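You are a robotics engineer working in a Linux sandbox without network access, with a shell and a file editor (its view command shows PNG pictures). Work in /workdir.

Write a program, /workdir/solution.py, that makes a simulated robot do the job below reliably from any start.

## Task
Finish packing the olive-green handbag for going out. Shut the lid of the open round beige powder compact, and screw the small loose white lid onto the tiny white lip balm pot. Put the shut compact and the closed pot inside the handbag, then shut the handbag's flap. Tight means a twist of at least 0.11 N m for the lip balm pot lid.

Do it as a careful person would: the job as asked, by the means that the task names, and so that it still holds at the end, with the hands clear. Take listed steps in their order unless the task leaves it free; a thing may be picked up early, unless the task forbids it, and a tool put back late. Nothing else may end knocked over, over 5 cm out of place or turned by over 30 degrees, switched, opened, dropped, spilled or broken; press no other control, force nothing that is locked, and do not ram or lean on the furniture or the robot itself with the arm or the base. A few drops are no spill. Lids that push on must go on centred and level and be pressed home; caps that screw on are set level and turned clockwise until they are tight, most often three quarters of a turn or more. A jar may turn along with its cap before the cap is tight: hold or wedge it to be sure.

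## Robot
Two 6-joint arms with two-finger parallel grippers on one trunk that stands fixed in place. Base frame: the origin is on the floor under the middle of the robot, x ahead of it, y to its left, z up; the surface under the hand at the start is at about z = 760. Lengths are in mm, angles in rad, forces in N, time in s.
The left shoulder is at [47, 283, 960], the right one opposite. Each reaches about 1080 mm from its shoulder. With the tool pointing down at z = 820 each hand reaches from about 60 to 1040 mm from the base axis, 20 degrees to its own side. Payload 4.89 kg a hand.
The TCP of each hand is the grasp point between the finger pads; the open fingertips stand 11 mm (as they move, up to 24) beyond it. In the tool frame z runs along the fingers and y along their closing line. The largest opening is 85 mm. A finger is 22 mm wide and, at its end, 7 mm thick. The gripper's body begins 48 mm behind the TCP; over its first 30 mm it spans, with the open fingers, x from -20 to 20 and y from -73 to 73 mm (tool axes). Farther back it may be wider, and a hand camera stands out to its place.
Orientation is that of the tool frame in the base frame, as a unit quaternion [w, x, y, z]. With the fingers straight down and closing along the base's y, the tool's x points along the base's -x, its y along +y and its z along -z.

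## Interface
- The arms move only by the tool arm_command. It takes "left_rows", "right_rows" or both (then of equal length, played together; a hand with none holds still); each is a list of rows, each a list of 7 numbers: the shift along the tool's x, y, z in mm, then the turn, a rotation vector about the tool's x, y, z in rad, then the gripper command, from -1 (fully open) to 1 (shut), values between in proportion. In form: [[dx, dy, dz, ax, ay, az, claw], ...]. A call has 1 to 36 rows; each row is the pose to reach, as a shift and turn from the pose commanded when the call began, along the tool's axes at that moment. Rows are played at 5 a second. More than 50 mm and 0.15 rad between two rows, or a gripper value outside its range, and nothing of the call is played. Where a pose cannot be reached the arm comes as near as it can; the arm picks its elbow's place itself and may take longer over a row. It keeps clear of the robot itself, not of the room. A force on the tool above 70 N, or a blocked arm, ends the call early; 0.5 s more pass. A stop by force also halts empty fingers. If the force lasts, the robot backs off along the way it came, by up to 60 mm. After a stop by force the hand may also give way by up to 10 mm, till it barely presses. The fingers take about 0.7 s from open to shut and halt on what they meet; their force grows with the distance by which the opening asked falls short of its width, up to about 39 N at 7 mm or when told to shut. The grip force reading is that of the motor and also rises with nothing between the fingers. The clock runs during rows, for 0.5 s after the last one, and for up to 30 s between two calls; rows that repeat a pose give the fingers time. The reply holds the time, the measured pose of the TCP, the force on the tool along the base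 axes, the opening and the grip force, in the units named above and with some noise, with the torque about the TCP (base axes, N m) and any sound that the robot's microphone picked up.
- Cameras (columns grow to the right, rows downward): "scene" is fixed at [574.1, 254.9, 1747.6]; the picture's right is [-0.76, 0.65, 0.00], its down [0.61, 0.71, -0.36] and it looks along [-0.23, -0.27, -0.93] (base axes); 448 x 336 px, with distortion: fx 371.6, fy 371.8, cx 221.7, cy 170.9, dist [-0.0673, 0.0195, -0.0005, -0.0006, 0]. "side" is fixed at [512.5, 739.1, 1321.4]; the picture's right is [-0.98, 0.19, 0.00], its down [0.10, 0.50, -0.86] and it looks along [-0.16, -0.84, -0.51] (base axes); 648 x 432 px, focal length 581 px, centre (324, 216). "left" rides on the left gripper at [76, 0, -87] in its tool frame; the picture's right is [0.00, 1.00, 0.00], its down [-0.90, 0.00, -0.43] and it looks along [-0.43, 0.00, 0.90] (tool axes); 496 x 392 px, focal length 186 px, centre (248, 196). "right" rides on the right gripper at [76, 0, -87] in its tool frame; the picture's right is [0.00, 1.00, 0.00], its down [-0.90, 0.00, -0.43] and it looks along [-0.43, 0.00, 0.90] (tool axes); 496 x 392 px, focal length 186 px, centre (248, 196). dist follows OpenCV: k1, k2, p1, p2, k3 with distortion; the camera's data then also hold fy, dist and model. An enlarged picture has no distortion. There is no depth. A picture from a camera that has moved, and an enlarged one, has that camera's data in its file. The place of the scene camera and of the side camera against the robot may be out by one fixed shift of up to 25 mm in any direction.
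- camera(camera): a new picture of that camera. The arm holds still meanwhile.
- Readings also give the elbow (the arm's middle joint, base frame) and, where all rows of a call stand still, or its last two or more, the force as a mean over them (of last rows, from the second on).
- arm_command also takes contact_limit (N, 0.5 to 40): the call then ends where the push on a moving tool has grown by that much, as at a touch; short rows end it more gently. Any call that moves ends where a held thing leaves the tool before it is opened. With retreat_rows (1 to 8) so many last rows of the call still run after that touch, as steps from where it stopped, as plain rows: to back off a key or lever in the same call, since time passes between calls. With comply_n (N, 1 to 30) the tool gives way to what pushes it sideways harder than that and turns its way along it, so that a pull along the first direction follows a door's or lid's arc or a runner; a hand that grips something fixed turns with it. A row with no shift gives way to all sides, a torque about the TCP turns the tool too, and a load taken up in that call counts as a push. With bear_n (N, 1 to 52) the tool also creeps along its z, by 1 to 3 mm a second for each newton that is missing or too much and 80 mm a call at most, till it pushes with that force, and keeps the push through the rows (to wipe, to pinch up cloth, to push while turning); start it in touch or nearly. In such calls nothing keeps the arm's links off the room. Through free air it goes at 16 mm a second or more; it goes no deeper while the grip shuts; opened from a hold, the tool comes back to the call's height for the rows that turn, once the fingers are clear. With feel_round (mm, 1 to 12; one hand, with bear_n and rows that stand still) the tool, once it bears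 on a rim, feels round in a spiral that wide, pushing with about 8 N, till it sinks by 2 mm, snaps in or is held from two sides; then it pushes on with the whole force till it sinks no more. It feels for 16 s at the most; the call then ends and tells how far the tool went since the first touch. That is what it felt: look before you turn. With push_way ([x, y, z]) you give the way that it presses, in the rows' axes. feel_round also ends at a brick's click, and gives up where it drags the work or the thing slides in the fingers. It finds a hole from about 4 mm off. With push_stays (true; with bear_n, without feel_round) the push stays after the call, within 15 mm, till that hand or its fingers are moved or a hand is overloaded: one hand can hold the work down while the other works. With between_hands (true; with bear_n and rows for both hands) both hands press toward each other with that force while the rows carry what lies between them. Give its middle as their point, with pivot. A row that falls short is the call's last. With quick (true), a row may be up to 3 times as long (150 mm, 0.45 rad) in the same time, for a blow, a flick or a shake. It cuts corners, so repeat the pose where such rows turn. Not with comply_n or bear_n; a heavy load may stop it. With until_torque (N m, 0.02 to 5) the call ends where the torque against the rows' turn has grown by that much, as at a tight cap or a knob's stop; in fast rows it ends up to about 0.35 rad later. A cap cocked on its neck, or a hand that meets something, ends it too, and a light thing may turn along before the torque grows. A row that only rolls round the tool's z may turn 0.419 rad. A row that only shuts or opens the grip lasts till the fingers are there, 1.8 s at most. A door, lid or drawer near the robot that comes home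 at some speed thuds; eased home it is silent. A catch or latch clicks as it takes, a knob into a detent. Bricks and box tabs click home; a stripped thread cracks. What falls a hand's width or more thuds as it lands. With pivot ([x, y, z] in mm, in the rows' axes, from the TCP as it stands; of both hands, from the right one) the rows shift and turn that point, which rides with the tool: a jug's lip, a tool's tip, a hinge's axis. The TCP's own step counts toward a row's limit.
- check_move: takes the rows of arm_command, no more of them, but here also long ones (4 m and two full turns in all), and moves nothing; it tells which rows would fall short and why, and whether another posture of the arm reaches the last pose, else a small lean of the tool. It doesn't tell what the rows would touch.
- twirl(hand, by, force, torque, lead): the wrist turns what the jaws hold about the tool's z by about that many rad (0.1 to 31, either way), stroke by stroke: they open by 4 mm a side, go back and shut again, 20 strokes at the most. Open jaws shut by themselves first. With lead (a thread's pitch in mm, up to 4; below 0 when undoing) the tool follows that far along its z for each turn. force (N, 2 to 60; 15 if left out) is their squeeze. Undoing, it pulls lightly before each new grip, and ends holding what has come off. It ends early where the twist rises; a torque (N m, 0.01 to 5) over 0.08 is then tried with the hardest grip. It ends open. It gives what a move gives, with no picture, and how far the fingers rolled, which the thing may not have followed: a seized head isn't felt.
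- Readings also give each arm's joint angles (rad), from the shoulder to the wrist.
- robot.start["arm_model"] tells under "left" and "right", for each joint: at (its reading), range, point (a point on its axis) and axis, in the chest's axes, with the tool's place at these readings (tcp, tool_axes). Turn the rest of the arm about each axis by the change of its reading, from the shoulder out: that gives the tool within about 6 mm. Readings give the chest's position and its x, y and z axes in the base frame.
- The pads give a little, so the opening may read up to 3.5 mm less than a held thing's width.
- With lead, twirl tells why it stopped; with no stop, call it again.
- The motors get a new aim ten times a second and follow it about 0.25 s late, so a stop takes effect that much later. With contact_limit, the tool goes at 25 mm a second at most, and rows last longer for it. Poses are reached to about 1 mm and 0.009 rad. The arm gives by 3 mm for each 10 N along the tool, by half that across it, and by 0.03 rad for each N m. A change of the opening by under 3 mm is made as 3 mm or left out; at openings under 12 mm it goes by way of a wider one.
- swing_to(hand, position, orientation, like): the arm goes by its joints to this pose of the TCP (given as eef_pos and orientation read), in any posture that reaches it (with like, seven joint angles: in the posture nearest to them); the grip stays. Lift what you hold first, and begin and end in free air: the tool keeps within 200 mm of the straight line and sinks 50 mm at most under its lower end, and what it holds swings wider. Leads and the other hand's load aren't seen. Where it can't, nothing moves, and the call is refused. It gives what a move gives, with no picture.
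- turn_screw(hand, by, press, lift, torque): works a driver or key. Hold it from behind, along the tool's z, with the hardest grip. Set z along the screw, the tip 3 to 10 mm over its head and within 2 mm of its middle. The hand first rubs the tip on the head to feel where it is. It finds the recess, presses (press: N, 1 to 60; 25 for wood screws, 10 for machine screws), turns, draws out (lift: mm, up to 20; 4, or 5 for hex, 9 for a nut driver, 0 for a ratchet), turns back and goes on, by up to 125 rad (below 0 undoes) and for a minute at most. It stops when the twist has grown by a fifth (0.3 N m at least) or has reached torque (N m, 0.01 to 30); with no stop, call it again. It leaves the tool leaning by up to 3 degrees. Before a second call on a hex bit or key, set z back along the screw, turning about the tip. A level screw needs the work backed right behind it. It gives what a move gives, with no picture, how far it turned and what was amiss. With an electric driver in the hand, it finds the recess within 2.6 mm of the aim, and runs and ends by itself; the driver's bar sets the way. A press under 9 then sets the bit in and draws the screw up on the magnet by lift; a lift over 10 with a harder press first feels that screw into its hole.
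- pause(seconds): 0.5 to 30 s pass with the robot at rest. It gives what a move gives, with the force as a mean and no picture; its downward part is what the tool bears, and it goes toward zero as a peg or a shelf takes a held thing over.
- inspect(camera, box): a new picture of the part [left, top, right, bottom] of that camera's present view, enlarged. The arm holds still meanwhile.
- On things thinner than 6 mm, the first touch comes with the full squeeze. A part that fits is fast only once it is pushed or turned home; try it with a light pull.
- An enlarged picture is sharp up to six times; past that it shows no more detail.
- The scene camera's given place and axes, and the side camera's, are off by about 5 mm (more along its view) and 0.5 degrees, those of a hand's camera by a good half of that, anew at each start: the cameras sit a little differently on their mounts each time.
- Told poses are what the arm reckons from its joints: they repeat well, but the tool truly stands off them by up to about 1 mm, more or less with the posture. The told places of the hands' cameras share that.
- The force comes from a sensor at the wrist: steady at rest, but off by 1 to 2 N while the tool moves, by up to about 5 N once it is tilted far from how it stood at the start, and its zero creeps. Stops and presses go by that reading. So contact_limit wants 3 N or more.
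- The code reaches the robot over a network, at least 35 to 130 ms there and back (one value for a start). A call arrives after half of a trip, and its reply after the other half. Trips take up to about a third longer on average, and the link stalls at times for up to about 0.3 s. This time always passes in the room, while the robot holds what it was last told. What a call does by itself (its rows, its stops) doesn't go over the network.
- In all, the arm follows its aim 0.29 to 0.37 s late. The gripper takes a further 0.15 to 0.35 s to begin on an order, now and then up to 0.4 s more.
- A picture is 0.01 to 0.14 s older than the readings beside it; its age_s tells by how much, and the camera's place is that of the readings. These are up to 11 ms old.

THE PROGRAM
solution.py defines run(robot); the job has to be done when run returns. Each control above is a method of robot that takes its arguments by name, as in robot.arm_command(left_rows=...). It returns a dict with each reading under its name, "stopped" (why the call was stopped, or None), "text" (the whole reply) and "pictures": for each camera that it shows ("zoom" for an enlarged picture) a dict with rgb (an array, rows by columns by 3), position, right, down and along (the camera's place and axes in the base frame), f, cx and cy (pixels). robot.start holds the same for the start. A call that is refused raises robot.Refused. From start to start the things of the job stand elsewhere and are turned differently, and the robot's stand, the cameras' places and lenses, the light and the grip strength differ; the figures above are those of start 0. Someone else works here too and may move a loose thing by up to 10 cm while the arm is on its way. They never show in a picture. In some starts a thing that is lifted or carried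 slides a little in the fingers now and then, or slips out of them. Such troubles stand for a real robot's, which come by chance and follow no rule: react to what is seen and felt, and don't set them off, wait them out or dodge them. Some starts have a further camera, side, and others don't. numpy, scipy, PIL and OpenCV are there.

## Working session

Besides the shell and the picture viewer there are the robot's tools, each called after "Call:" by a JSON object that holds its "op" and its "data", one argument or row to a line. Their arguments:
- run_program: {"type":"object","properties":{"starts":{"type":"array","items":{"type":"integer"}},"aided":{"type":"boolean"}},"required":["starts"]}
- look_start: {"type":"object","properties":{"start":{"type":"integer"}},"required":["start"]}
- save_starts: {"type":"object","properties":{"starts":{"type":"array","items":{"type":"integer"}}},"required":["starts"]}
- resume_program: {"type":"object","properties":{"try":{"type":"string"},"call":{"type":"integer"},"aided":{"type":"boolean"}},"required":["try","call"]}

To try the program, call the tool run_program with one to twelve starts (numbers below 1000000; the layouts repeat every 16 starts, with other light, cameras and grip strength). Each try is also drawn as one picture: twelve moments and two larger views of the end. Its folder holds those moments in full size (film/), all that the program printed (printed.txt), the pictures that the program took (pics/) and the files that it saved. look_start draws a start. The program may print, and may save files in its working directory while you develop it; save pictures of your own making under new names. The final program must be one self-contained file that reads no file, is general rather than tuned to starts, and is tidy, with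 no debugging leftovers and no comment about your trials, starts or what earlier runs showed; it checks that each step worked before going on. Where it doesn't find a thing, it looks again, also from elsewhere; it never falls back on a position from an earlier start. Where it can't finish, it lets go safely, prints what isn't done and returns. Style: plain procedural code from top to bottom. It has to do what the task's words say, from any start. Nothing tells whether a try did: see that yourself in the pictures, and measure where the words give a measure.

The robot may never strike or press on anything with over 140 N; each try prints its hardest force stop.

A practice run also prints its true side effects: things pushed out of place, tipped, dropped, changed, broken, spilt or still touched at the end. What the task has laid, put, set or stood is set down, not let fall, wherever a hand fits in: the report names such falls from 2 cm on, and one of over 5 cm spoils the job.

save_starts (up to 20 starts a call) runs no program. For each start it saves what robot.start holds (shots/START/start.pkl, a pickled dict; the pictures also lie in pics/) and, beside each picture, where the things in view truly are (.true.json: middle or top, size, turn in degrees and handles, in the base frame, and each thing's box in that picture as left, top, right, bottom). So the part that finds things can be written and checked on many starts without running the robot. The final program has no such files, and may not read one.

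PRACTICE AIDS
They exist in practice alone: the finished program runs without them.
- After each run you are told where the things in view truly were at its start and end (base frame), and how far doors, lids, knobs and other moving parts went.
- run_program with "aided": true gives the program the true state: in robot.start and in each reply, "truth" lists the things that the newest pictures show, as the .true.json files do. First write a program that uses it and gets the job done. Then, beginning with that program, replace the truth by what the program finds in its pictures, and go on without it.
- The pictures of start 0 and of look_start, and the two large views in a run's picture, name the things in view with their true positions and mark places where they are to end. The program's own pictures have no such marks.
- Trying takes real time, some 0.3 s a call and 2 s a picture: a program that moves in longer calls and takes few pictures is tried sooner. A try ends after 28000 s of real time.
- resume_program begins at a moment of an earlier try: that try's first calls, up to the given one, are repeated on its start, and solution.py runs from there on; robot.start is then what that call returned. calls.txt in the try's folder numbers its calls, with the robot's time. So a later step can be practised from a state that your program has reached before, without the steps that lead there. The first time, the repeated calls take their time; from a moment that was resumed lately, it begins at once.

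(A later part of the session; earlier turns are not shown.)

```bash
cd /workdir/dev; cat p2.py; cat p3.py
```

```text
# ---------------------------------------------------------------- model of the robot and the room

def tip(opening):
    """How far the fingertips stand beyond the TCP."""
    return float(np.interp(opening, [27, 40, 55, 68, 85], [24, 23, 20.5, 17, 11]))


def beads(a, b, radius):
    count = int(np.linalg.norm(np.subtract(b, a)) / max(6, radius)) + 2
    return np.c_[np.linspace(a, b, count), np.full(count, radius)]


def hand_balls(opening):
    """The gripper with its camera as balls (x, y, z, radius) in the tool frame."""
    z, y = tip(opening), opening / 2
    knuckle = (9, np.interp(opening, [0, 27, 85], [55, 60, 64]), np.interp(opening, [0, 85], [-64, -89]))
    quarter = np.vstack([beads((7.5, y + 3.5, z - 3.5), (7.5, y + 3.5, z - 37), 3.5),
                         beads((4.5, y + 8.5, z - 11), (4.5, y + 8.5, z - 40), 4.5),
                         beads((7, y + 8, z - 44), (7, y + 26, z - 50), 7), beads((9, y + 26, z - 50), knuckle, 7),
                         beads((12.5, y + 8, z - 44), (12.5, 13, -78), 7),
                         beads((10, 5, -58), (10, 20, -58), 10), beads((10, 20, -58), (10, 32, -88), 10)])
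    corners = [(64, -95), (87, -86), (95, -104), (75, -114)]
    half = np.vstack([quarter, quarter * [-1, 1, 1, 1],
                      *(beads((a[0], 12, a[1]), (b[0], 12, b[1]), 1.5) for a, b in zip(corners, corners[1:] + corners)),
                      *(beads((x, 2, z), (x, 12, z), 1.5) for x, z in corners + [(-42, -85.5)]),
                      beads((-42, 14, -85.5), (-42, 14, -120), 1.5), beads((-42, 14, -85.5), (-22, 14, -85.5), 1.5)])
    collars = [np.c_[arc(37.2 - r, z, 0, np.pi, 24)[:, 0], np.full(24, r)] for z, r in ((-106, 4), (-118, 10))]
    return np.vstack([half, half * [1, -1, 1, 1], *collars, beads((37, 0, -122), (69, 0, -107), 5.5),
                      beads((0, 0, -140), (0, 0, -160), 37.5), beads((0, 0, -175), (0, 0, -260), 41)])


def posture(hand, poses):
    """For each pose: how far the elbow is bent (0 if out of reach), the wrist's roll, and points along the links."""
    side = SIDE[hand]
    tcp, axes = map(np.array, zip(*poses))
    shoulder, x, z = np.array([60, -420 * side, 960]), axes[:, :, 0], axes[:, :, 2]
    wrist = tcp - 242 * z
    dx, dy, _ = (wrist - shoulder).T
    swing = np.arctan2(dy, dx) - np.arcsin(np.clip(side * 134 / np.hypot(dx, dy), -1, 1))
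    ahead = np.c_[np.cos(swing), np.sin(swing), 0 * swing]
    inward = side * np.cross(UP, ahead)
    link = np.cross(z, side * inward)
    link /= np.linalg.norm(link, axis=1, keepdims=True)
    joint = wrist - 100 * link
    out, up = ((joint - shoulder) * ahead).sum(1), joint[:, 2] - shoulder[2]
    bend = np.arccos(np.clip((out ** 2 + up ** 2 - 425 ** 2 - 392 ** 2) / (2 * 425 * 392), -1, 1))
    lean = (np.arctan2(out, up) - np.arctan2(392 * np.sin(bend), 425 + 392 * np.cos(bend)))[:, None]
    elbow = shoulder + 425 * (np.sin(lean) * ahead + np.cos(lean) * UP)
    roll = np.arctan2((np.cross(x, link) * z).sum(1), -(link * x).sum(1))
    links = [np.linspace(a, b, count, axis=1) for a, b, count in (
        (wrist, joint - 22 * link, 7), (joint, joint - 149 * inward, 8),
        (joint - 127 * inward, elbow + 7 * inward, 16), (elbow + 150 * inward, shoulder + 150 * inward, 12))]
    return np.where((bend < 2.8) & (abs(roll) < 3.0), bend, 0), roll, np.concatenate(links, 1)


def upright(hand, position, roll):
    """The pose with the tool straight down and the wrist at this roll; at 0 the camera is towards the robot."""
    position, down = np.array(position, float), np.diag([-1.0, 1, -1])
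    return position, down @ Rot.from_euler("z", roll - posture(hand, [(position, down)])[1][0]).as_matrix()


def between(hand, a, b, step=45, turn=0.13):
    """Poses from a (left out) straight to b, rolling the way that the wrist's range allows."""
    axis = np.cross(a[1][:, 2], b[1][:, 2])
    swing = axis / (np.linalg.norm(axis) + 1e-12) * np.arctan2(np.linalg.norm(axis), a[1][:, 2] @ b[1][:, 2])
    rest = (Rot.from_rotvec(swing).as_matrix() @ a[1]).T @ b[1]
    twist = np.arctan2(rest[1, 0], rest[0, 0])
    twist += 2 * np.pi * np.round((np.diff(posture(hand, [a, b])[1])[0] - twist) / (2 * np.pi))
    count = int(max(np.linalg.norm(b[0] - a[0]) / step, np.hypot(np.linalg.norm(swing), twist) / turn)) + 1
    return [(a[0] + (b[0] - a[0]) * t, Rot.from_rotvec(swing * t).as_matrix() @ a[1] @ Rot.from_euler("z", twist * t).as_matrix())
            for t in np.arange(1, count + 1) / count]


def beyond(a, b):
    """Signed distance from a solid, given the signed distances from its bounds in two directions."""
    return np.hypot(np.maximum(a, 0), np.maximum(b, 0)) + np.minimum(np.maximum(a, b), 0)


def from_box(x, y, half_x, half_y, corner):
    return beyond(abs(x) - half_x + corner, abs(y) - half_y + corner) - corner


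def distance(name, place, points):
    """Signed distance of the points from a thing."""
    dx, dy, z = np.moveaxis(points - place[:3], -1, 0)
    x, y = dx * np.cos(place[3]) + dy * np.sin(place[3]), dy * np.cos(place[3]) - dx * np.sin(place[3])
    if name == "bag":
        body = beyond(abs(from_box(x, y, 115.2, 45.2, 28)) - 2.3, z - 140)
    else:
        body = beyond(np.hypot(x, y) - SIZE[name][0], z - SIZE[name][1])
    if name not in ("bag", "open compact"):
        return body
    hinge = BAG_HINGE if name == "bag" else COMPACT_HINGE
    along = (z - hinge[1]) * np.sin(place[4]) - (y - hinge[0]) * np.cos(place[4])
    out = (y - hinge[0]) * np.sin(place[4]) + (z - hinge[1]) * np.cos(place[4])
    if name == "open compact":
        return np.minimum(body, beyond(np.hypot(x, along - 33.5) - 35, abs(out - 4.5) - 4.5))
    top = beyond(from_box(x, along - 51, 117.5, 53, 0), abs(out) - 3.5)
    front = beyond(np.maximum(from_box(x, out, 117.5, 94, 30), out), abs(along - 101) - 4)
    handle = beyond(np.maximum(from_box(x, out, 62, 54, 45), -out), abs(along - 50) - 7)
    return np.min([body, top, front, handle], 0)


def gaps(hand, poses, opening, touching=None, load=None):
    """The least room round the arm, hand and load at each pose; far below 0 where it is out of reach."""
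    balls = hand_balls(opening)
    if load:
        radius, height = SIZE[load.name]
        rims = np.vstack([arc(radius, z, 0, np.pi, 16)[:, 0] for z in (0, height)])
        balls = np.vstack([balls, np.c_[load.foot + rims @ load.axes, np.zeros(len(rims))]])
    bend, _, links = posture(hand, poses)
    points = np.concatenate([[tcp + balls[:, :3] @ axes.T for tcp, axes in poses], links], 1)
    radii = np.r_[balls[:, 3], np.full(links.shape[1], 44)]
    least = links[:, :, 2].min(1) - TABLE - 110
    for name, place in state.things.items():
        if name != touching and place is not None:
            near = slice(None) if name == "bag" else points[:, :, 2].min(0) < TABLE + 150
            least = np.minimum(least, (distance(name, place, points[:, near]) - radii[near]).min(1, initial=99))
    return np.where(bend > 0.3, least, -99)


def bare_table(points):
    """How far each point is from the nearest spot that was not seen to be bare table, the job's things aside."""
    bare = state.bare.copy()
    for name, place in state.things.items():
        if name in SIZE and place is not None:
            cv2.circle(bare, ((place[:2] - GRID[0, 0, :2]) / CELL).astype(int)[::-1].tolist(), int(SIZE[name][0] + 7) // CELL, 1, -1)
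    room = CELL * cv2.distanceTransform(bare, cv2.DIST_L2, 3)
    return sample(room, ((points[..., :2] - GRID[0, 0, :2]) / CELL)[..., ::-1])[..., 0]


def risk(hand, poses, opening, touching=None, load=None):
    """A cost for coming close to things, reaching low over clutter or stretching; infinite if it can't be done."""
    least = gaps(hand, poses, opening, touching, load).min()
    if least < 4:
        return np.inf
    balls = hand_balls(opening)
    tcp, axes = min(poses, key=lambda pose: pose[0][2])
    points = tcp + balls[:, :3] @ axes.T
    depth = np.maximum(TABLE + 35 + balls[:, 3] - points[:, 2], 0)
    clutter = (depth * np.maximum(balls[:, 3] + 4 - bare_table(points), 0)).sum()
    return 1.5 * max(20 - least, 0) ** 2 + 0.5 * clutter + 1000 * max(0.8 - posture(hand, poses)[0].min(), 0)


def cheapest(options, extra):
    """Of (cost, option) pairs, the option with the least cost + extra(*option); None if all are infinite."""
    best, least = None, np.inf
    for cost, option in sorted(options, key=lambda pair: pair[0]):
        if cost >= least:
            break
        cost += extra(*option)
        if cost < least:
            best, least = option, cost
    return best


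def attitudes(hands, point, tilts, rolls=np.linspace(-2.8, 2.8, 29), roll_wanted=None):
    """(cost, (hand, tool axes)) for ways to hold the tool at a point."""
    for hand in hands:
        now = posture(hand, [pose(hand)])[1][0] if roll_wanted is None else roll_wanted
        for roll in rolls:
            axes = upright(hand, point, roll)[1]
            for tilt in tilts:
                cost = 300 * (hand != state.packer) + 30 * abs(roll - now) + 10 * abs(tilt)
                yield cost, (hand, axes @ Rot.from_euler("y", tilt, degrees=True).as_matrix())


def hidden(eye, name, place):
    """The share of a thing's rim that the other things hide from this eye."""
    rays = np.linspace(arc(*SIZE[name], 0, np.pi, 10)[:, 0] + place[:3], eye, 70)
    blocked = [distance(other, at, rays).min(0) < 3 for other, at in state.things.items() if other != name and at is not None]
    return np.any(blocked, 0).mean()


# ---------------------------------------------------------------- moving

def reading(hand, what):
    return state.reply[f"{hand}_{what}"]


def pose(hand):
    w, x, y, z = reading(hand, "orientation")
    return np.array(reading(hand, "eef_pos"), float), Rot.from_quat([x, y, z, w]).as_matrix()


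def shifted(at, shift):
    return at[0] + shift, at[1]


def play(hand, poses, opening=None, **options):
    """Move through the poses and settle. Returns why the move stopped early, if it did."""
    if opening is not None:
        state.claw[hand] = 1 - 2 * opening / 85
    for first in range(0, len(poses), 34):
        tcp, axes = pose(hand)
        rows = [np.r_[(p - tcp) @ axes, Rot.from_matrix(axes.T @ r).as_rotvec(), state.claw[hand]].tolist()
                for p, r in poses[first:first + 34]]
        state.reply = state.robot.arm_command(**{f"{hand}_rows": rows + rows[-1:] * 2}, **options)
        held = state.held
        if held and held.hand == hand and reading(hand, "opening") < 2 * SIZE[held.name][0] - 8:
            state.held, state.things[held.name] = None, None
            raise Setback(f"the {held.name} slipped out of the fingers")
        if state.reply["stopped"]:
            return state.reply["stopped"]
    return None


def slide(hand, goal, step=25, opening=None, **options):
    return play(hand, between(hand, pose(hand), goal, step), opening, **options)


def set_fingers(hand, opening):
    play(hand, [pose(hand)] * 3, opening)


def in_workspace(point):
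    return np.all((point > WORKSPACE[0]) & (point < WORKSPACE[1]))


def travel(hand, goal):
    """Go to a pose by a short way of three straight legs that keeps clear of the things."""
    start, opening = pose(hand), reading(hand, "opening")
    load = state.held if state.held and state.held.hand == hand else None
    least = min(6, gaps(hand, [start, goal], opening, load=load).min() - 2)

    def length(a, b):
        return np.linalg.norm(a[0] - b[0])

    def closeness(a, b):
        room = gaps(hand, between(hand, a, b, 20), opening, load=load)
        return np.inf if room.min() < least else (np.maximum(25 - room, 0) ** 2).sum()

    def exits(end):
        corners = [shifted(end, shift) for shift in DETOURS if not shift[:2].any() or in_workspace(end[0] + shift)]
        return [(1.1 * length(end, corner) + closeness(end, corner), corner) for corner in corners]

    routes = [(first + length(a, b) + last, (a, b)) for (first, a), (last, b) in itertools.product(exits(start), exits(goal))]
    corners = cheapest(routes, closeness)
    if corners is None:
        raise Setback(f"no clear way for the {hand} hand")
    legs = [between(hand, a, b) for a, b in zip([start, *corners], [*corners, goal])]
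    stopped = play(hand, [at for leg in legs for at in leg + leg[-1:] * (len(leg) > 1)])
    if stopped or length(pose(hand), goal) > 8:
        raise Setback(f"the {hand} hand did not get where it was sent ({stopped})")


def park(hand):
    rest = upright(hand, (340, -620 * SIDE[hand], TABLE + 470), 0)
    if np.linalg.norm(pose(hand)[0] - rest[0]) > 20:
        travel(hand, rest)


def reach(hand, goal, opening=None):
    """Travel with one hand, the other one out of its way; the fingers narrow before it or widen after it."""
    park("left" if hand == "right" else "right")
    if opening is not None and opening < reading(hand, "opening") - 2:
        set_fingers(hand, opening)
    travel(hand, goal)
    if opening is not None and opening > reading(hand, "opening") + 2:
        set_fingers(hand, opening)


# ---------------------------------------------------------------- looking

def as_view(picture, eye, axes):
    return {"rgb": picture["rgb"], "f": picture["f"], "centre": np.array([picture["cx"], picture["cy"]]) - 0.5, "eye": eye, "axes": axes}


def hand_view(hand, picture):
    (tcp, axes), (mount, mount_axes) = pose(hand), state.mount[hand]
    return as_view(picture, tcp + axes @ mount, axes @ mount_axes)


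def enlarged(hand, box):
    return state.robot.inspect(camera=hand, box=[int(edge) for edge in box])["pictures"]["zoom"]


def picture_of(hand, middle, radius):
    """An enlarged picture of what lies within radius of middle."""
    whole = hand_view(hand, state.robot.start["pictures"][hand])
    frame = np.array(whole["rgb"].shape[1::-1])
    pixels = np.clip(project(whole, arc(radius, 0, 0, np.pi, 12)[:, 0] + middle[:3]), 0, frame)
    size = frame * max(1 / 6, *np.ptp(pixels, axis=0) / frame)
    corner = np.clip((pixels.min(0) + pixels.max(0) - size) / 2, 0, frame - size)
    return hand_view(hand, enlarged(hand, [*corner, *corner + size]))


def calibrate(hand):
    """Find how the camera sits on this hand, and what tint it gives the table."""
    state.mount[hand] = MOUNT, MOUNT_AXES
    for _ in range(3):
        boxes = [118, 220, 206, 290], [290, 220, 378, 290]
        score, error = fit_mount([as_view(enlarged(hand, box), MOUNT, MOUNT_AXES) for box in boxes])
        if score > 0.65:
            state.mount[hand] = MOUNT + error[:3], Rot.from_rotvec(error[3:]).as_matrix() @ MOUNT_AXES
            break
        slide(hand, shifted(pose(hand), np.array([-40, 0, 0])), opening=85)
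    view = picture_of(hand, pose(hand)[0] * [1, 1, 0] + TABLE * UP, 900)
    pixels = project(view, GRID[75:275:3, 75:-75:3]).reshape(-1, 2)
    light = sample(view["rgb"], pixels).sum(1)
    state.table_tint[hand] = np.median(sample(tints(view), pixels)[light > np.median(light[light > 0])], 0)


def note_bare_table(hand, view):
    """Mark the cells that show the table's own tint and no sharp contrast."""
    pixels = project(view, GRID)
    grey = log_colours(view).mean(2)
    calm = sample((cv2.morphologyEx(grey, cv2.MORPH_GRADIENT, np.ones((3, 3))) < 0.14).astype(np.uint8), pixels)[..., 0] > 0
    tint, light = sample(tints(view), pixels), sample(grey, pixels)[..., 0]
    alike = calm & (np.linalg.norm(tint - state.table_tint[hand], axis=2) < 0.04)
    if alike.sum() > 500:
        bare = calm & (np.linalg.norm(tint - np.median(tint[alike], 0), axis=2) < 0.045) & (light > np.median(light[alike]) - 0.7)
        state.bare |= cv2.morphologyEx(cv2.medianBlur(bare.astype(np.uint8), 3), cv2.MORPH_OPEN, np.ones((7, 7)))


def recognise(hand, view, name, middle, radius):
    """The best fits of a thing near middle whose colour is right, as (score, place)."""
    tint, found = tints(view) - state.table_tint[hand], []
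    for score, place in candidates(view, name, middle, radius, 4):
        face = np.vstack([arc(SIZE[name][0] * share, SIZE[name][1], 0, np.pi)[:, 0] for share in (0.4, 0.75)])
        red, yellow = np.median(sample(tint, project(view, face + place[:3])), 0)
        if (0.02 < red < 0.25 and 0.1 < yellow < 0.4) if "compact" in name else (red < 0.03 and yellow < 0.13):
            found.append((score, place))
    return found


def look_closely(hand, name, middle, radius=12):
    """The thing's place if it shows within radius of middle, else None."""
    view = picture_of(hand, middle[:3] + SIZE[name][1] / 2 * UP, radius + (75 if name == "open compact" else SIZE[name][0] + 8))
    note_bare_table(hand, view)
    for score, place in recognise(hand, view, name, middle, radius)[:1]:
        if score > SURE[name] and name != "open compact":
            return place
        if score > SURE[name]:
            score, place = fit_compact_lid(view, place)
            if score > 0.3:
                return place
    return None


def go_and_look(middle, eye, height=440):
    """Bring a camera as near as it can get over eye, turned towards middle. Returns its hand."""
    options = []
    for hand, yaw in itertools.product(SIDE, np.arange(12) * np.pi / 6):
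        axes = Rot.from_euler("z", yaw).as_matrix() @ np.diag([-1.0, 1, -1])
        wanted = np.array([*eye[:2], TABLE + height]) - MOUNT[0] * axes[:, 0]
        tcp = np.clip(wanted, *WORKSPACE)
        aside, below, ahead = (middle[:3] - tcp - axes @ MOUNT) @ axes @ MOUNT_AXES
        roll = posture(hand, [pose(hand), (tcp, axes)])[1]
        cost = (3 * np.linalg.norm(tcp - wanted) + 1500 * max(abs(below / ahead + 0.33) - 0.2, 0) + 200 * abs(aside / ahead)
                + 60 * abs(roll[1] - roll[0]) + 0.5 * np.linalg.norm(tcp - pose(hand)[0]))
        options.append((cost, (hand, (tcp, axes))))
    choice = cheapest(options, lambda hand, at: risk(hand, [at], 85))
    if choice is None:
        raise Setback("no hand can get a view")
    reach(*choice)
    return choice[0]


def find_bag(hand):
    """Fit the bag, first roughly in a whole picture and then finely. True if it shows well."""
    score, place = fit_bag(picture_of(hand, pose(hand)[0] * [1, 1, 0] + TABLE * UP, 900), state.table_tint[hand])
    if score < 0.25:
        return False
    view = picture_of(hand, placed([0, 30, 160], [place])[0], 180)
    score, state.things["bag"] = fit(view, "bag", place, [3, 3, 0, 0.03, 0], (4, 2, 1, 0))
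    return score > 0.45


def search(hand, middles):
    """Look for the missing things round each of these points, from where the hand is."""
    for x, y in middles:
        middle = np.array([x, y, TABLE])
        view = picture_of(hand, middle, 165)
        note_bare_table(hand, view)
        for name in missing():
            for score, place in recognise(hand, view, name, middle, 155)[:2]:
                taken = any(at is not None and distance(other, at, place[:3] + 5 * UP) < 8 for other, at in state.things.items())
                if score > 0.7 * SURE[name] and state.things[name] is None and not taken:
                    state.things[name] = look_closely(hand, name, place, 6)


def missing():
    return [name for name, place in state.things.items() if place is None]


def survey():
    """Find the bag and whatever is still to be packed, looking from more and more sides."""
    for name in state.things.keys() - {"bag"}:
        state.things[name] = None
    for x, y in (500, 170), (400, 350), (550, -100), (650, 300), (350, 100):
        bag = state.things["bag"]
        middle = np.array([x, y, TABLE]) if bag is None else placed([0, 0, 100], [bag])[0]
        hand = go_and_look(middle, middle - [40, 0, 0])
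        if find_bag(hand):
            break
        if state.things["bag"] is bag:
            state.things["bag"] = None
    else:
        raise Setback("the bag is not to be seen")
    hand = go_and_look(np.array([500, -170, TABLE]), (435, -170))
    search(hand, itertools.product((390, 650), (-150, -430, 130)))
    for angle in 0, 0.9, -0.9, 1.8, -1.8, 2.7, -2.7:
        if not missing():
            return
        middle, eye = placed(np.outer([140, 320], [np.sin(angle), np.cos(angle), 0]), [state.things["bag"]])[0]
        search(go_and_look(middle, eye), [middle[:2], eye[:2]])
    if missing():
        raise Setback("not to be seen: " + ", ".join(missing()))
```

```bash
cd /workdir/dev; cat p4.py; cat dbg.py; cat ed.py; cat vw.py; cat mock.py; cat mm.sh
```

```text
# ---------------------------------------------------------------- picking up and setting down

def look_again(hand, name):
    """Check from close by that a thing is still where it was. Returns how far off it is."""
    before = state.things[name]
    state.things[name] = place = look_closely(hand, name, before)
    if place is None:
        raise Setback(f"the {name} is not where it was")
    return place[:3] - before[:3]


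def grip_pose(name, axes):
    """The pose that takes a thing at the very ends of the pads, their lowest corner at GRIP_HEIGHT."""
    end = axes @ [-np.clip(14 * axes[2, 0], -8, 8), 0, tip(2 * SIZE[name][0])]
    end[2] = tip(2 * SIZE[name][0]) * axes[2, 2] - 9.5 * abs(axes[2, 0])
    return state.things[name][:3] + GRIP_HEIGHT[name] * UP - end, axes


def backed_off(at, length=60):
    return shifted(at, 10 * UP - length * at[1][:, 2])


def plan_pick(name, hands, tilts, roll_wanted=None):
    place = state.things[name]

    def extra(hand, axes):
        grip = grip_pose(name, axes)
        hover = backed_off(grip)
        if hidden(hover[0] + axes @ MOUNT, name, place) > 0.25:
            return np.inf
        poses, opening = [grip] + between(hand, grip, hover, 20), OPENING[name]
        return risk(hand, poses, opening, name) if gaps(hand, poses, opening).min() > 4 else np.inf

    return cheapest(attitudes(hands, place[:3], tilts, roll_wanted=roll_wanted), extra)


def pick(name, hand, axes):
    reach(hand, backed_off(grip_pose(name, axes)), OPENING[name])
    look_again(hand, name)
    grip = grip_pose(name, axes)
    way = between(hand, pose(hand), backed_off(grip, 25), 20) + between(hand, backed_off(grip, 25), grip, 10)
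    if play(hand, way, contact_limit=8):
        raise Setback(f"the fingers met something on the way to the {name}")
    slide(hand, grip)
    set_fingers(hand, 0)
    if abs(reading(hand, "opening") - 2 * SIZE[name][0] + 1) > 3.5:
        set_fingers(hand, OPENING[name])
        raise Setback(f"the fingers did not get the {name}")
    (tcp, axes), place = pose(hand), state.things.pop(name)
    state.held = SimpleNamespace(name=name, hand=hand, place=place, foot=(place[:3] - tcp) @ axes, axes=axes)
    play(hand, [shifted(grip, 10 * UP)] + between(hand, shifted(grip, 10 * UP), backed_off(grip), 20))


def look_at_load():
    """See where the held thing now sits in the fingers."""
    held = state.held
    tcp, axes = pose(held.hand)
    foot = tcp + axes @ held.foot
    view = picture_of(held.hand, foot + SIZE[held.name][1] / 2 * UP, SIZE[held.name][0] + 14)
    score, place = max((fit(view, held.name, [*foot, 0, 0], [spread, spread, spread, 0, 0], blurs)
                        for spread, blurs in ((0.7, (2, 1, 0)), (3.5, (8, 4, 2, 1, 0)))), key=lambda f: f[0])
    if score > 0.3:
        held.foot = (place[:3] - tcp) @ axes


def let_go(hand, opening):
    state.held = None
    set_fingers(hand, opening)


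def room_to_turn(hand, point, touching=None):
    """The risk of rolling the upright hand all the way round, low over this point."""
    poses = [upright(hand, point[:3] + height * UP, roll) for roll in np.linspace(-2.85, 2.85, 13) for height in (35, 70, 110)]
    return risk(hand, poses, 45, touching)


def set_down():
    """Stand the held thing on the nearest roomy spot of bare table."""
    held = state.held
    hand, name = held.hand, held.name
    spots = GRID[60:270:10, 100:-100:10].reshape(-1, 3)
    room = bare_table(spots)
    for other, place in state.things.items():
        if place is not None:
            room = np.minimum(room, np.min([distance(other, place, spots + z * UP) for z in (5, 70, 190)], 0) - 60 * (other == "bag"))
    lack = np.maximum(SIZE[name][0] + 55 - room, 0)

    def extra(spot, turn):
        axes = Rot.from_euler("z", turn).as_matrix() @ held.axes
        at = spot - axes @ held.foot, axes
        cost = risk(hand, [at, backed_off(at)], OPENING[name], load=held)
        return cost + room_to_turn(state.packer, spot) if cost < np.inf else cost

    options = [(np.linalg.norm(spot - held.place[:3]) + 15 * short + 100 * abs(turn), (spot, turn))
               for spot, short in zip(spots, lack) if short < 30 for turn in (0, 0.8, -0.8)]
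    choice = cheapest(options, extra)
    spot, turn = choice or (held.place[:3], 0)
    axes = Rot.from_euler("z", turn).as_matrix() @ held.axes
    at = spot - axes @ held.foot, axes
    reach(hand, shifted(at, 60 * UP))
    slide(hand, shifted(at, 16 * UP))
    slide(hand, shifted(at, -3 * UP), 2, contact_limit=4)
    let_go(hand, OPENING[name])
    state.things[name] = np.r_[spot, held.place[3] + turn, held.place[4]]
    slide(hand, backed_off(pose(hand)))
    look_again(hand, name)


def move_to_room(name):
    """Take a thing from a cramped or distant place to one where the packing hand can work on it."""
    choice = plan_pick(name, SIDE, TILTS)
    if choice is None:
        raise Setback(f"no hand gets at the {name}")
    pick(name, *choice)
    set_down()


def with_room(name, plan):
    """The result of plan(), after moving the thing to a roomier place if there is none as it stands."""
    choice = plan()
    if choice is None:
        move_to_room(name)
        choice = plan()
    if choice is None:
        raise Setback(f"there is no room to work on the {name}")
    return choice


# ---------------------------------------------------------------- the steps of the job

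def compact_stroke(axes):
    """Poses in which the shut fingertips come down behind the compact's lid and fold it over."""
    place, poses = state.things["open compact"], []
    for angle in np.linspace(place[4] + 0.3, 0.14, 15):
        point, out = placed([[0, -55, 9], [0, -55, 10]], [[*place[:4], angle]], COMPACT_HINGE)[0]
        towards = (point - out) @ axes
        poses.append((point - axes @ [*np.clip(4 * towards[:2], -1, 1) * [11, 7], tip(0)], axes))
    return [backed_off(poses[0], 40), backed_off(poses[0], 15)] + poses


def shut_compact():
    if "open compact" not in state.things:
        return

    def extra(hand, axes):
        poses = compact_stroke(axes)
        if gaps(hand, poses[:3], 0).min() < 4 or hidden(poses[0][0] + axes @ MOUNT, "open compact", state.things["open compact"]) > 0.25:
            return np.inf
        facing = (poses[-1][0] - poses[2][0])[:2] @ axes[:2, 0]
        return risk(hand, poses[::2] + [backed_off(poses[-1])], 0, "open compact") if facing > 30 else np.inf

    hand, axes = with_room("open compact", lambda: cheapest(attitudes(SIDE, state.things["open compact"][:3], [0]), extra))
    reach(hand, compact_stroke(axes)[0], 0)
    look_again(hand, "open compact")
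    poses = compact_stroke(axes)
    if extra(hand, axes) == np.inf or play(hand, poses[:3] + poses[2:]):
        raise Setback("the compact's lid could not be folded over")
    place = state.things["open compact"]
    for force in 10, 24:
        play(hand, [pose(hand)] * 6, bear_n=force)
        height = pose(hand)[0][2] - tip(0) - TABLE
        if height < SIZE["shut compact"][1] + 1.2:
            break
    slide(hand, backed_off(pose(hand)), opening=85)
    if abs(height - SIZE["shut compact"][1]) > 2:
        raise Setback("the compact did not shut")
    del state.things["open compact"]
    state.things["shut compact"] = place
    look_again(hand, "shut compact")


def turning(hand, angle, per_row, axis=np.zeros(3)):
    """Poses that wait for the push to build up and then turn clockwise about a point of the tool."""
    tcp, axes = pose(hand)
    turns = [axes @ Rot.from_euler("z", a).as_matrix() for a in np.r_[np.zeros(6), np.arange(0, angle, per_row)]]
    return [(tcp + (axes - turn) @ axis, turn) for turn in turns]


def hand_to_turn(name):
    place = state.things[name]
    if bare_table(place[None])[0] < 30:
        return None
    return cheapest([(300 * (hand != state.packer), (hand,)) for hand in SIDE], lambda hand: room_to_turn(hand, place, name))


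def screw_lid_on():
    if "lid" not in state.things:
        return
    hand, = with_room("pot", lambda: hand_to_turn("pot"))
    pick("lid", *with_room("lid", lambda: plan_pick("lid", [hand], [0], -2.8)))
    reach(hand, upright(hand, state.things["pot"][:3] + 105 * UP, -2.85))
    look_again(hand, "pot")
    look_at_load()
    pot, lid, axes = state.things["pot"], state.held, pose(hand)[1]
    seated = pot[:3] + 17.5 * UP - axes @ lid.foot, axes
    slide(hand, shifted(seated, 14 * UP))
    slide(hand, shifted(seated, 7 * UP))
    play(hand, [pose(hand)] * 8, bear_n=10)
    if abs(pose(hand)[0][2] - seated[0][2]) > 2.5:
        slide(hand, shifted(seated, 60 * UP))
        raise Setback("the lid did not settle on the pot's neck")
    play(hand, turning(hand, 5.6, 0.2, lid.foot), bear_n=10, until_torque=0.25)
    let_go(hand, OPENING["lid"])
    slide(hand, shifted(pose(hand), 55 * UP))
    closed = look_closely(hand, "closed pot", pot)
    if closed is None:
        state.things["lid"] = None
        raise Setback("the lid is not on the pot")
    del state.things["pot"]
    state.things["closed pot"] = closed


def tighten_lid():
    """Wedge the pot against the table with the fingertips on its lid, and turn till the wrist feels the twist."""
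    hand, = with_room("closed pot", lambda: hand_to_turn("closed pot"))
    top = state.things["closed pot"][:3] + (SIZE["closed pot"][1] + tip(9)) * UP
    roll = min(posture(hand, [pose(hand)])[1][0], 0.5)
    reach(hand, upright(hand, top + 45 * UP, roll), 9)
    top += look_again(hand, "closed pot")
    slide(hand, upright(hand, top + 10 * UP, roll))
    slide(hand, upright(hand, top + 3 * UP, roll))
    play(hand, [pose(hand)] * 4, bear_n=10)
    play(hand, turning(hand, 0.8, 0.03), bear_n=44, until_torque=0.25)
    tight = play(hand, turning(hand, 0.8, 0.03), bear_n=48, until_torque=0.16)
    height = pose(hand)[0][2]
    slide(hand, shifted(pose(hand), 55 * UP))
    if not tight or abs(height - top[2] + 1) > 1.5:
        raise Setback("the lid did not come tight")
    look_again(hand, "closed pot")


def plan_packing(load, end):
    """How deep a hand gets a load into one end of the bag: (merit, hand, end, pose above, pose inside)."""
    bag, hand = state.things["bag"], load.hand
    to_base = Rot.from_euler("z", bag[3]).as_matrix()
    radius = SIZE[load.name][0]

    def poses(choice, shares):
        x, y, z, lean_x, lean_y, yaw, slant_x, slant_y = choice
        axes = to_base @ Rot.from_rotvec([lean_x, lean_y, yaw]).as_matrix() @ [[0, -1, 0], [-1, 0, 0], [0, 0, -1]]
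        foot = np.array([x, y, BAG_FLOOR + abs(z) + radius * np.hypot(lean_x, lean_y)])
        rise = np.array([slant_x, slant_y, 170 - foot[2]])
        return [(bag[:3] + to_base @ (foot + share * rise) - axes @ load.foot, axes) for share in shares]

    def merit(choices, _):
        shares = (0, 0.2, 0.45, 0.7, 1)
        ways = [at for choice in choices for at in poses(choice, shares)]
        room = gaps(hand, ways, 2 * radius + 8, load=load).reshape(len(choices), -1) - [0, 0, 0, 0, 5]
        stretch = np.maximum(0.7 - posture(hand, ways[4::5])[0], 0)
        drop = abs(choices[:, 2]) + radius * np.hypot(choices[:, 3], choices[:, 4])
        return (-drop - 12 * np.maximum(3 - room, 0).sum(1) - 0.3 * np.maximum(8 - room, 0).sum(1)
                - np.maximum(30 - end * choices[:, 0], 0) - 30 * stretch)

    value, choice = climb(merit, [35 * end, 0, 15, 0.08, 0, 0, 0, -10], [8, 4, 12, 0.08, 0.12, 0.08, 15, 10], [0] * 7, 80)
    return value, hand, end, *poses(choice, (1, 0))


def as_load(name, hand):
    """A thing as it would hang in the upright hand."""
    foot = (tip(2 * SIZE[name][0]) + GRIP_HEIGHT[name]) * UP
    return SimpleNamespace(name=name, hand=hand, foot=foot, axes=np.diag([-1.0, 1, -1]))


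def choose_packer():
    plans = [plan_packing(as_load("shut compact", hand), end) for hand in SIDE for end in (1, -1)]
    _, state.packer, state.free_end, _, _ = max(plans, key=lambda plan: plan[0])


def pack(name):
    if name not in state.things:
        return
    hand = state.packer
    _, _, _, above, _ = plan_packing(as_load(name, hand), state.free_end)
    pick(name, *with_room(name, lambda: plan_pick(name, [hand], [0], posture(hand, [above])[1][0])))
    reach(hand, above)
    look_at_load()
    bag = state.things["bag"]
    score, place = fit(picture_of(hand, bag[:3] + 140 * UP, 140), "bag", bag, [1.5, 1.5, 0, 0.015, 0])
    if score < 0.25:
        raise Setback("the bag is not where it was")
    state.things["bag"] = place
    value, _, _, above, inside = plan_packing(state.held, state.free_end)
    if value < -60:
        raise Setback("the hand does not fit into the bag")
    travel(hand, above)
    slide(hand, inside, 6, contact_limit=4)
    tcp, axes = pose(hand)
    foot = tcp + axes @ state.held.foot
    if foot[2] > TABLE + BAG_FLOOR + 40:
        slide(hand, above)
        raise Setback(f"the {name} met something on its way into the bag")
    let_go(hand, 2 * SIZE[name][0] + 7)
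    slide(hand, above, 15)
    state.free_end *= -1


def pack_compact():
    pack("shut compact")


def pack_pot():
    pack("closed pot")


def flap_stroke(axes):
    """Poses in which the shut fingers come down behind the flap's fold and push it past upright."""
    bag = state.things["bag"]
    back = np.array([-np.sin(bag[3]), np.cos(bag[3]), 0])
    folds = placed([0, -101, 0], [[*bag[:4], angle] for angle in np.linspace(bag[4], np.radians(72), 18)], BAG_HINGE)
    poses = [(fold + 15 * back + 12 * UP, axes) for fold in folds]
    return [shifted(poses[0], 14 * back + rise * UP) for rise in (70, 35, 0, 0)] + poses


def shut_flap():
    bag = state.things["bag"]

    def extra(hand, axes):
        poses = flap_stroke(axes)
        return risk(hand, poses[:3], 0) + risk(hand, poses[4::4], 0, "bag")

    choice = cheapest(attitudes(SIDE, flap_stroke(None)[0][0], [0]), extra)
    if choice is None:
        raise Setback("no hand gets behind the flap")
    hand, axes = choice
    poses = flap_stroke(axes)
    reach(hand, poses[0], 0)
    play(hand, poses + poses[-1:] * 4)
    slide(hand, shifted(pose(hand), 120 * UP))
    state.things["bag"] = np.r_[bag[:4], 0]


def come_clear():
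    """Get both hands up and empty, standing down whatever is still held."""
    if state.held:
        set_down()
    for hand in SIDE:
        if pose(hand)[0][2] < TABLE + 80:
            slide(hand, backed_off(pose(hand)))


def carry_out(step):
    """Do a step, looking round anew after each setback. True if it got done."""
    for attempt in range(6):
        try:
            if attempt:
                come_clear()
            if attempt or missing():
                survey()
            step()
            return True
        except (Setback, state.robot.Refused) as trouble:
            print(f"Setback: {trouble}")
    return False


def run(robot):
    state.robot, state.reply, state.held, state.packer = robot, robot.start, None, None
    state.claw, state.mount, state.table_tint = dict.fromkeys(SIDE, -1.0), {}, {}
    state.things = dict.fromkeys(["bag", "open compact", "pot", "lid"])
    state.bare = np.zeros(GRID.shape[:2], np.uint8)
    for hand in SIDE:
        calibrate(hand)
    steps = [(choose_packer, "finding the things"), (shut_compact, "shutting the compact"),
             (screw_lid_on, "screwing the lid on"), (tighten_lid, "tightening the lid"),
             (pack_compact, "packing the compact"), (pack_pot, "packing the pot"), (shut_flap, "shutting the flap")]
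    while steps and carry_out(steps[0][0]):
        steps.pop(0)
    try:
        come_clear()
        for hand in SIDE:
            park(hand)
    except (Setback, robot.Refused) as trouble:
        print(f"Setback: {trouble}")
    print("Not done: " + ", ".join(words for _, words in steps) if steps else "The handbag is packed and shut.")


# ======== DEBUG
import time as _t, traceback as _tb, pickle as _pk
np.set_printoptions(precision=1, suppress=True, linewidth=200)
_print = print
def print(*a, **k):
    _print(*a, file=open('log.txt', 'a'))
    if str(a[0]).startswith(('Setback', 'Not', 'The', 'Trace')): _print(*a)
def _f(x):
    if isinstance(x, np.ndarray):
        if x.shape == (3, 3): return 'R(yaw%d tilt%d)' % (np.degrees(np.arctan2(-x[1, 0], -x[0, 0])), np.degrees(np.arccos(min(1, -x[2, 2]))))
        if x.shape == (5,): return str(np.r_[x[:3], np.degrees(x[3:])])
        return str(x) if x.size < 10 else 'arr'
    if isinstance(x, (tuple, list)): return '(' + ' '.join(_f(i) for i in x[:5]) + (' ..%d' % len(x) if len(x) > 5 else '') + ')'
    if isinstance(x, dict): return 'view'
    if isinstance(x, float): return '%.2f' % x
    if isinstance(x, SimpleNamespace): return 'load' + _f(x.foot)
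    return str(x)[:60]
def _wrap(n, args=True):
    g = globals()[n]
    def w(*a, **k):
        t = _t.process_time(); r = g(*a, **k)
        print('  ', n, _f(a) if args else '', '->', _f(r), '%.1fs' % (_t.process_time() - t), flush=True); return r
    globals()[n] = w
for _n in 'fit_mount fit_bag find_bag look_closely plan_packing plan_pick hand_to_turn fit_compact_lid'.split(): _wrap(_n)
_play, _rec, _fit, _po, _co, _run = play, recognise, fit, picture_of, carry_out, run
_N = [0]; _V = []
def play(hand, poses, opening=None, **o):
    try: return _play(hand, poses, opening, **o)
    finally:
        r = state.reply
        print('#%d t%.0f' % (_N[0], r['clock']), hand[0], len(poses), o or '', _f(pose(hand)), 'F', r[hand + '_contact_force'], 'Mz', r[hand + '_moment'][2], 'o', r[hand + '_opening'], r['stopped'] or '', r.get('heard') or '', flush=True)
def recognise(hand, view, name, middle, radius):
    r = _rec(hand, view, name, middle, radius)
    if radius < 100: print('     rec', name, _f(r[:1]))
    return r
def fit(view, name, guess, spread, *a):
    r = _fit(view, name, guess, spread, *a)
    if name == 'bag' or spread[2]: print('     fit', name, _f(np.array(guess)), _f(r))
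    return r
def picture_of(hand, middle, radius):
    v = _po(hand, middle, radius); _V.append(dict(v, call=_N[0], hand=hand, middle=middle, radius=radius, tint=state.table_tint.get(hand), things=dict(state.things), held=state.held and dict(vars(state.held)))); return v
def carry_out(step):
    print('=====', step.__name__, {k: _f(v) for k, v in state.things.items()}); return _co(step)
class _R:
    def __init__(s, r): s.r = r
    def __getattr__(s, n):
        a = getattr(s.r, n)
        if n in ('start', 'Refused'): return a
        def c(**k): _N[0] += 1; return a(**k)
        return c
def run(robot):
    try: _run(_R(robot))
    except Exception: print(_tb.format_exc())
    _pk.dump(_V, open('views.pkl', 'wb')); cv2.imwrite('bare.png', state.bare[::-1, ::-1] * 255)
def rep(f,a,b,n=1):
    f='/workdir/dev/'+f; s=open(f).read()
    assert s.count(a)>=1,('missing',a[:60]); assert n==0 or s.count(a)==n,('count',s.count(a),a[:60])
    open(f,'w').write(s.replace(a,b))
def fn(f,name,new):
    import re
    f='/workdir/dev/'+f; s=open(f).read(); i=s.index('def '+name+'('); m=re.search(r'\n\n\n',s[i:]); j=i+m.start()+1 if m else len(s)
    open(f,'w').write(s[:i]+new.strip('\n')+'\n'+s[j:] if new else s[:i]+s[j+2:])
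# vw.py run ncols height calls...
import sys,pickle,glob
from util import *
import sol as S
V=pickle.load(open(glob.glob('/workdir/runs/'+sys.argv[1]+'/views.pkl')[0],'rb'))
want=set()
for a in sys.argv[4:]:
    lo,_,hi=a.partition('-'); want|=set(range(int(lo),int(hi or lo)+1))
ims=[]
for v in V:
    if v['call'] in want:
        im=v['rgb'].copy(); cv2.putText(im,str(v['call']),(5,25),0,.8,(255,255,0),2); ims.append(im)
sheet(ims,int(sys.argv[2]),int(sys.argv[3]))
# offline kinematic mock with perfect perception: python3 mock.py 0-15 | r0-20
import sys,numpy as np,time,collections
import sol as S
from truth import truth
LID={0:(360,10),2:(360,10),7:(360,10),1:(360,-90),3:(310,-40),4:(310,-40),6:(310,-40),11:(310,-40),5:(360,-40),9:(360,-40),12:(360,-40),10:(310,-90),15:(310,-90),8:(410,-40),13:(410,-40),14:(410,10)}
st=S.state; LOG=[]; T=[0]
def layout(s):
    t=truth(s); b=t['olive handbag_top']; c=t.get('powder compact'); p=t.get('lip balm pot')
    if c is None or p is None:
        import pickle,glob
        D=pickle.load(open(glob.glob(f'../runs/01[23]_start{s+16}/data.pkl')[0],'rb'))['full']['truth']; c=D['powder compact']; p=D['lip balm pot']
    return {'bag':np.array([*b['top'][:2],760,np.radians(b['yaw']),S.FLAP_OPEN]),'open compact':np.array([*c['centre'][:2],760,np.radians(c['yaw']),1.745]),'pot':np.array([*p['centre'][:2],760,0,0.]),'lid':np.array([*LID[s],760,0,0.])}
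def rand(seed):
    g=np.random.default_rng(seed); W={'bag':np.array([g.uniform(360,670),g.uniform(50,335),760,g.uniform(-3.14,3.14),S.FLAP_OPEN])}
    for n,lo,hi in(('open compact',(310,-420),(600,40)),('pot',(295,-330),(650,100)),('lid',(310,-100),(410,20))):
        for _ in range(1000):
            p=np.array([*g.uniform(lo,hi),760,g.uniform(-3,3)*(n[0]=='o'),1.745*(n[0]=='o')])
            if all(min(S.distance(k,q,p[:3]+[0,0,z]) for z in(5,40))>(60 if n[0]=='o' else 30) for k,q in W.items()) and S.distance('bag',W['bag'],p[:3])>0 and not(abs((p-W['bag'])[:2]@[np.cos(W['bag'][3]),np.sin(W['bag'][3])])<118 and abs((p-W['bag'])[:2]@[-np.sin(W['bag'][3]),np.cos(W['bag'][3])])<48): break
        W[n]=p
    return W
P={};GR=[]
S.pose=lambda h:(P[h][0].copy(),P[h][1].copy())
def play(hand,poses,opening=None,**o):
    way=[P[hand]]+list(poses)
    for a,b in zip(way,way[1:]):
        rv=S.Rot.from_matrix(a[1].T@b[1]).as_rotvec()
        if np.linalg.norm(a[0]-b[0])>49 or np.linalg.norm(rv)>(.41 if np.hypot(*rv[:2])<1e-6 else .148): LOG.append('ROWLONG')
    if S.posture(hand,poses)[0].min()<.25: LOG.append('UNREACH')
    T[0]+=len(poses)*.2+1
    P[hand]=poses[-1]
    if opening is not None: st.reply[hand+'_opening']=opening
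    if opening==0 and GR: st.reply[hand+'_opening']=GR.pop()
    if st.held: st.reply[hand+'_opening']=2*S.SIZE[st.held.name][0]
    st.reply['heard']='click'
    if 'bear_n' in o:
        p=P[hand][0].copy()
        p[2]=(804 if len(poses)<15 else 801.2) if st.held else 805 if 'open compact' in st.things else 808.5 if p[2]<850 else 930
        P[hand]=(p,P[hand][1])
    if o.get('until_torque',1)<.22: return 'torque'
S.play=play
S.calibrate=lambda h:st.bare[55:,:].fill(1)
S.look_closely=lambda h,n,m,r=12:np.array(m)
S.look_at_load=lambda:None
S.picture_of=lambda *a:None
S.fit=lambda v,n,g,*a:(1,np.array(g))
S.find_bag=lambda h:st.things.__setitem__('bag',W['bag']) or True
S.search=lambda h,m:st.things.update({k:W[k] for k in S.missing() if k in W})
S.flap_is_shut=lambda *a:True
_sv=S.survey
def sv(): W.update({k:v for k,v in st.things.items() if v is not None}); _sv()
S.survey=sv
_pick=S.pick
def pick(n,h,R,*a): LOG.append('%s:%s%d'%(n,h[0],round(np.degrees(np.arccos(min(1,-R[2,2])))))); GR[:]=[2*S.SIZE[n][0]]; _pick(n,h,R,*a)
S.pick=pick
_lg=S.let_go
def lg(h,o):
    f=P[h][0]+P[h][1]@st.held.foot; LOG[-1]+='>(%d,%d,%d)'%(f[0],f[1],f[2]-760); _lg(h,o)
S.let_go=lg
S.print=lambda *a:LOG.append(str(a[0]).upper()) if not a[0].startswith('The') else None
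a=sys.argv[1]; lo,hi=map(int,a.lstrip('r').split('-'))
for s in range(lo,hi+1):
    W=rand(s) if a[0]=='r' else layout(s); LOG.clear(); T[0]=0; t=time.time()
    for h in S.SIDE: P[h]=(np.array([500,-200.*S.SIDE[h],1200]),np.diag([-1.,1,-1]))
    S.run(S.SimpleNamespace(start={'left_opening':85,'right_opening':85},Refused=ZeroDivisionError))
    if len(sys.argv)<3 or any(l.isupper() for l in LOG): print(s,st.packer,'t%d cpu%d'%(T[0],time.time()-t),' '.join(k+('x%d'%n)*(n>1) for k,n in collections.Counter(LOG).items()),flush=True)
cd /workdir/dev; export OMP_NUM_THREADS=1 OPENBLAS_NUM_THREADS=1; (python3 mock.py ${1:-0-7} $3 > m1.txt 2>&1 & python3 mock.py ${2:-8-15} $3 > m2.txt 2>&1; wait); cat m1.txt m2.txt | sed 's/NOT DONE: \([^,]*\),.*/NOT DONE: \1/'
```

```bash
cd /workdir; ls; ls runs | tail -30; ls runs/016_start0; grep -n "=====" runs/016_start0/log.txt
```

```text
dev
pics
runs
shots
solution.py
start0
002_start0
003_start5
004_start0
005_start0
006_start0
007_start0
008_start0
009_start3
010_start0
011_start0
012_start16
012_start17
012_start18
012_start19
013_start20
013_start21
013_start22
013_start23
013_start24
013_start25
013_start26
013_start27
013_start28
013_start29
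013_start30
013_start31
014_start0
015_start0
016_start0
bare.png
calls.txt
film
film.png
log.txt
pics
printed.txt
solution.py
views.pkl
3:===== choose_packer {'bag': 'None', 'open compact': 'None', 'pot': 'None', 'lid': 'None'}
21:===== shut_compact {'bag': '[571.9 171.5 760.  198.3 150. ]', 'open compact': '[ 406.8 -175.1  760.   221.9   99.8]', 'pot': '[ 311.9 -125.1  760.     0.     0. ]', 'lid': '[359.6   8.8 760.    0.    0. ]'}
32:===== screw_lid_on {'bag': '[571.9 171.5 760.  198.3 150. ]', 'pot': '[ 311.9 -125.1  760.     0.     0. ]', 'lid': '[359.6   8.8 760.    0.    0. ]', 'shut compact': '[ 407.7 -173.9  760.     0.     0. ]'}
56:===== tighten_lid {'bag': '[571.9 171.5 760.  198.3 150. ]', 'shut compact': '[ 407.7 -173.9  760.     0.     0. ]', 'closed pot': '[ 313.2 -124.8  760.     0.     0. ]'}
70:===== pack_compact {'bag': '[571.9 171.5 760.  198.3 150. ]', 'shut compact': '[ 407.7 -173.9  760.     0.     0. ]', 'closed pot': '[ 315.9 -129.2  760.     0.     0. ]'}
154:===== pack_pot {'bag': '[572.8 171.4 760.  198.2 150. ]', 'closed pot': '[ 314.7 -130.3  760.     0.     0. ]'}
174:===== shut_flap {'bag': '[573.1 171.  760.  198.  150. ]'}
```

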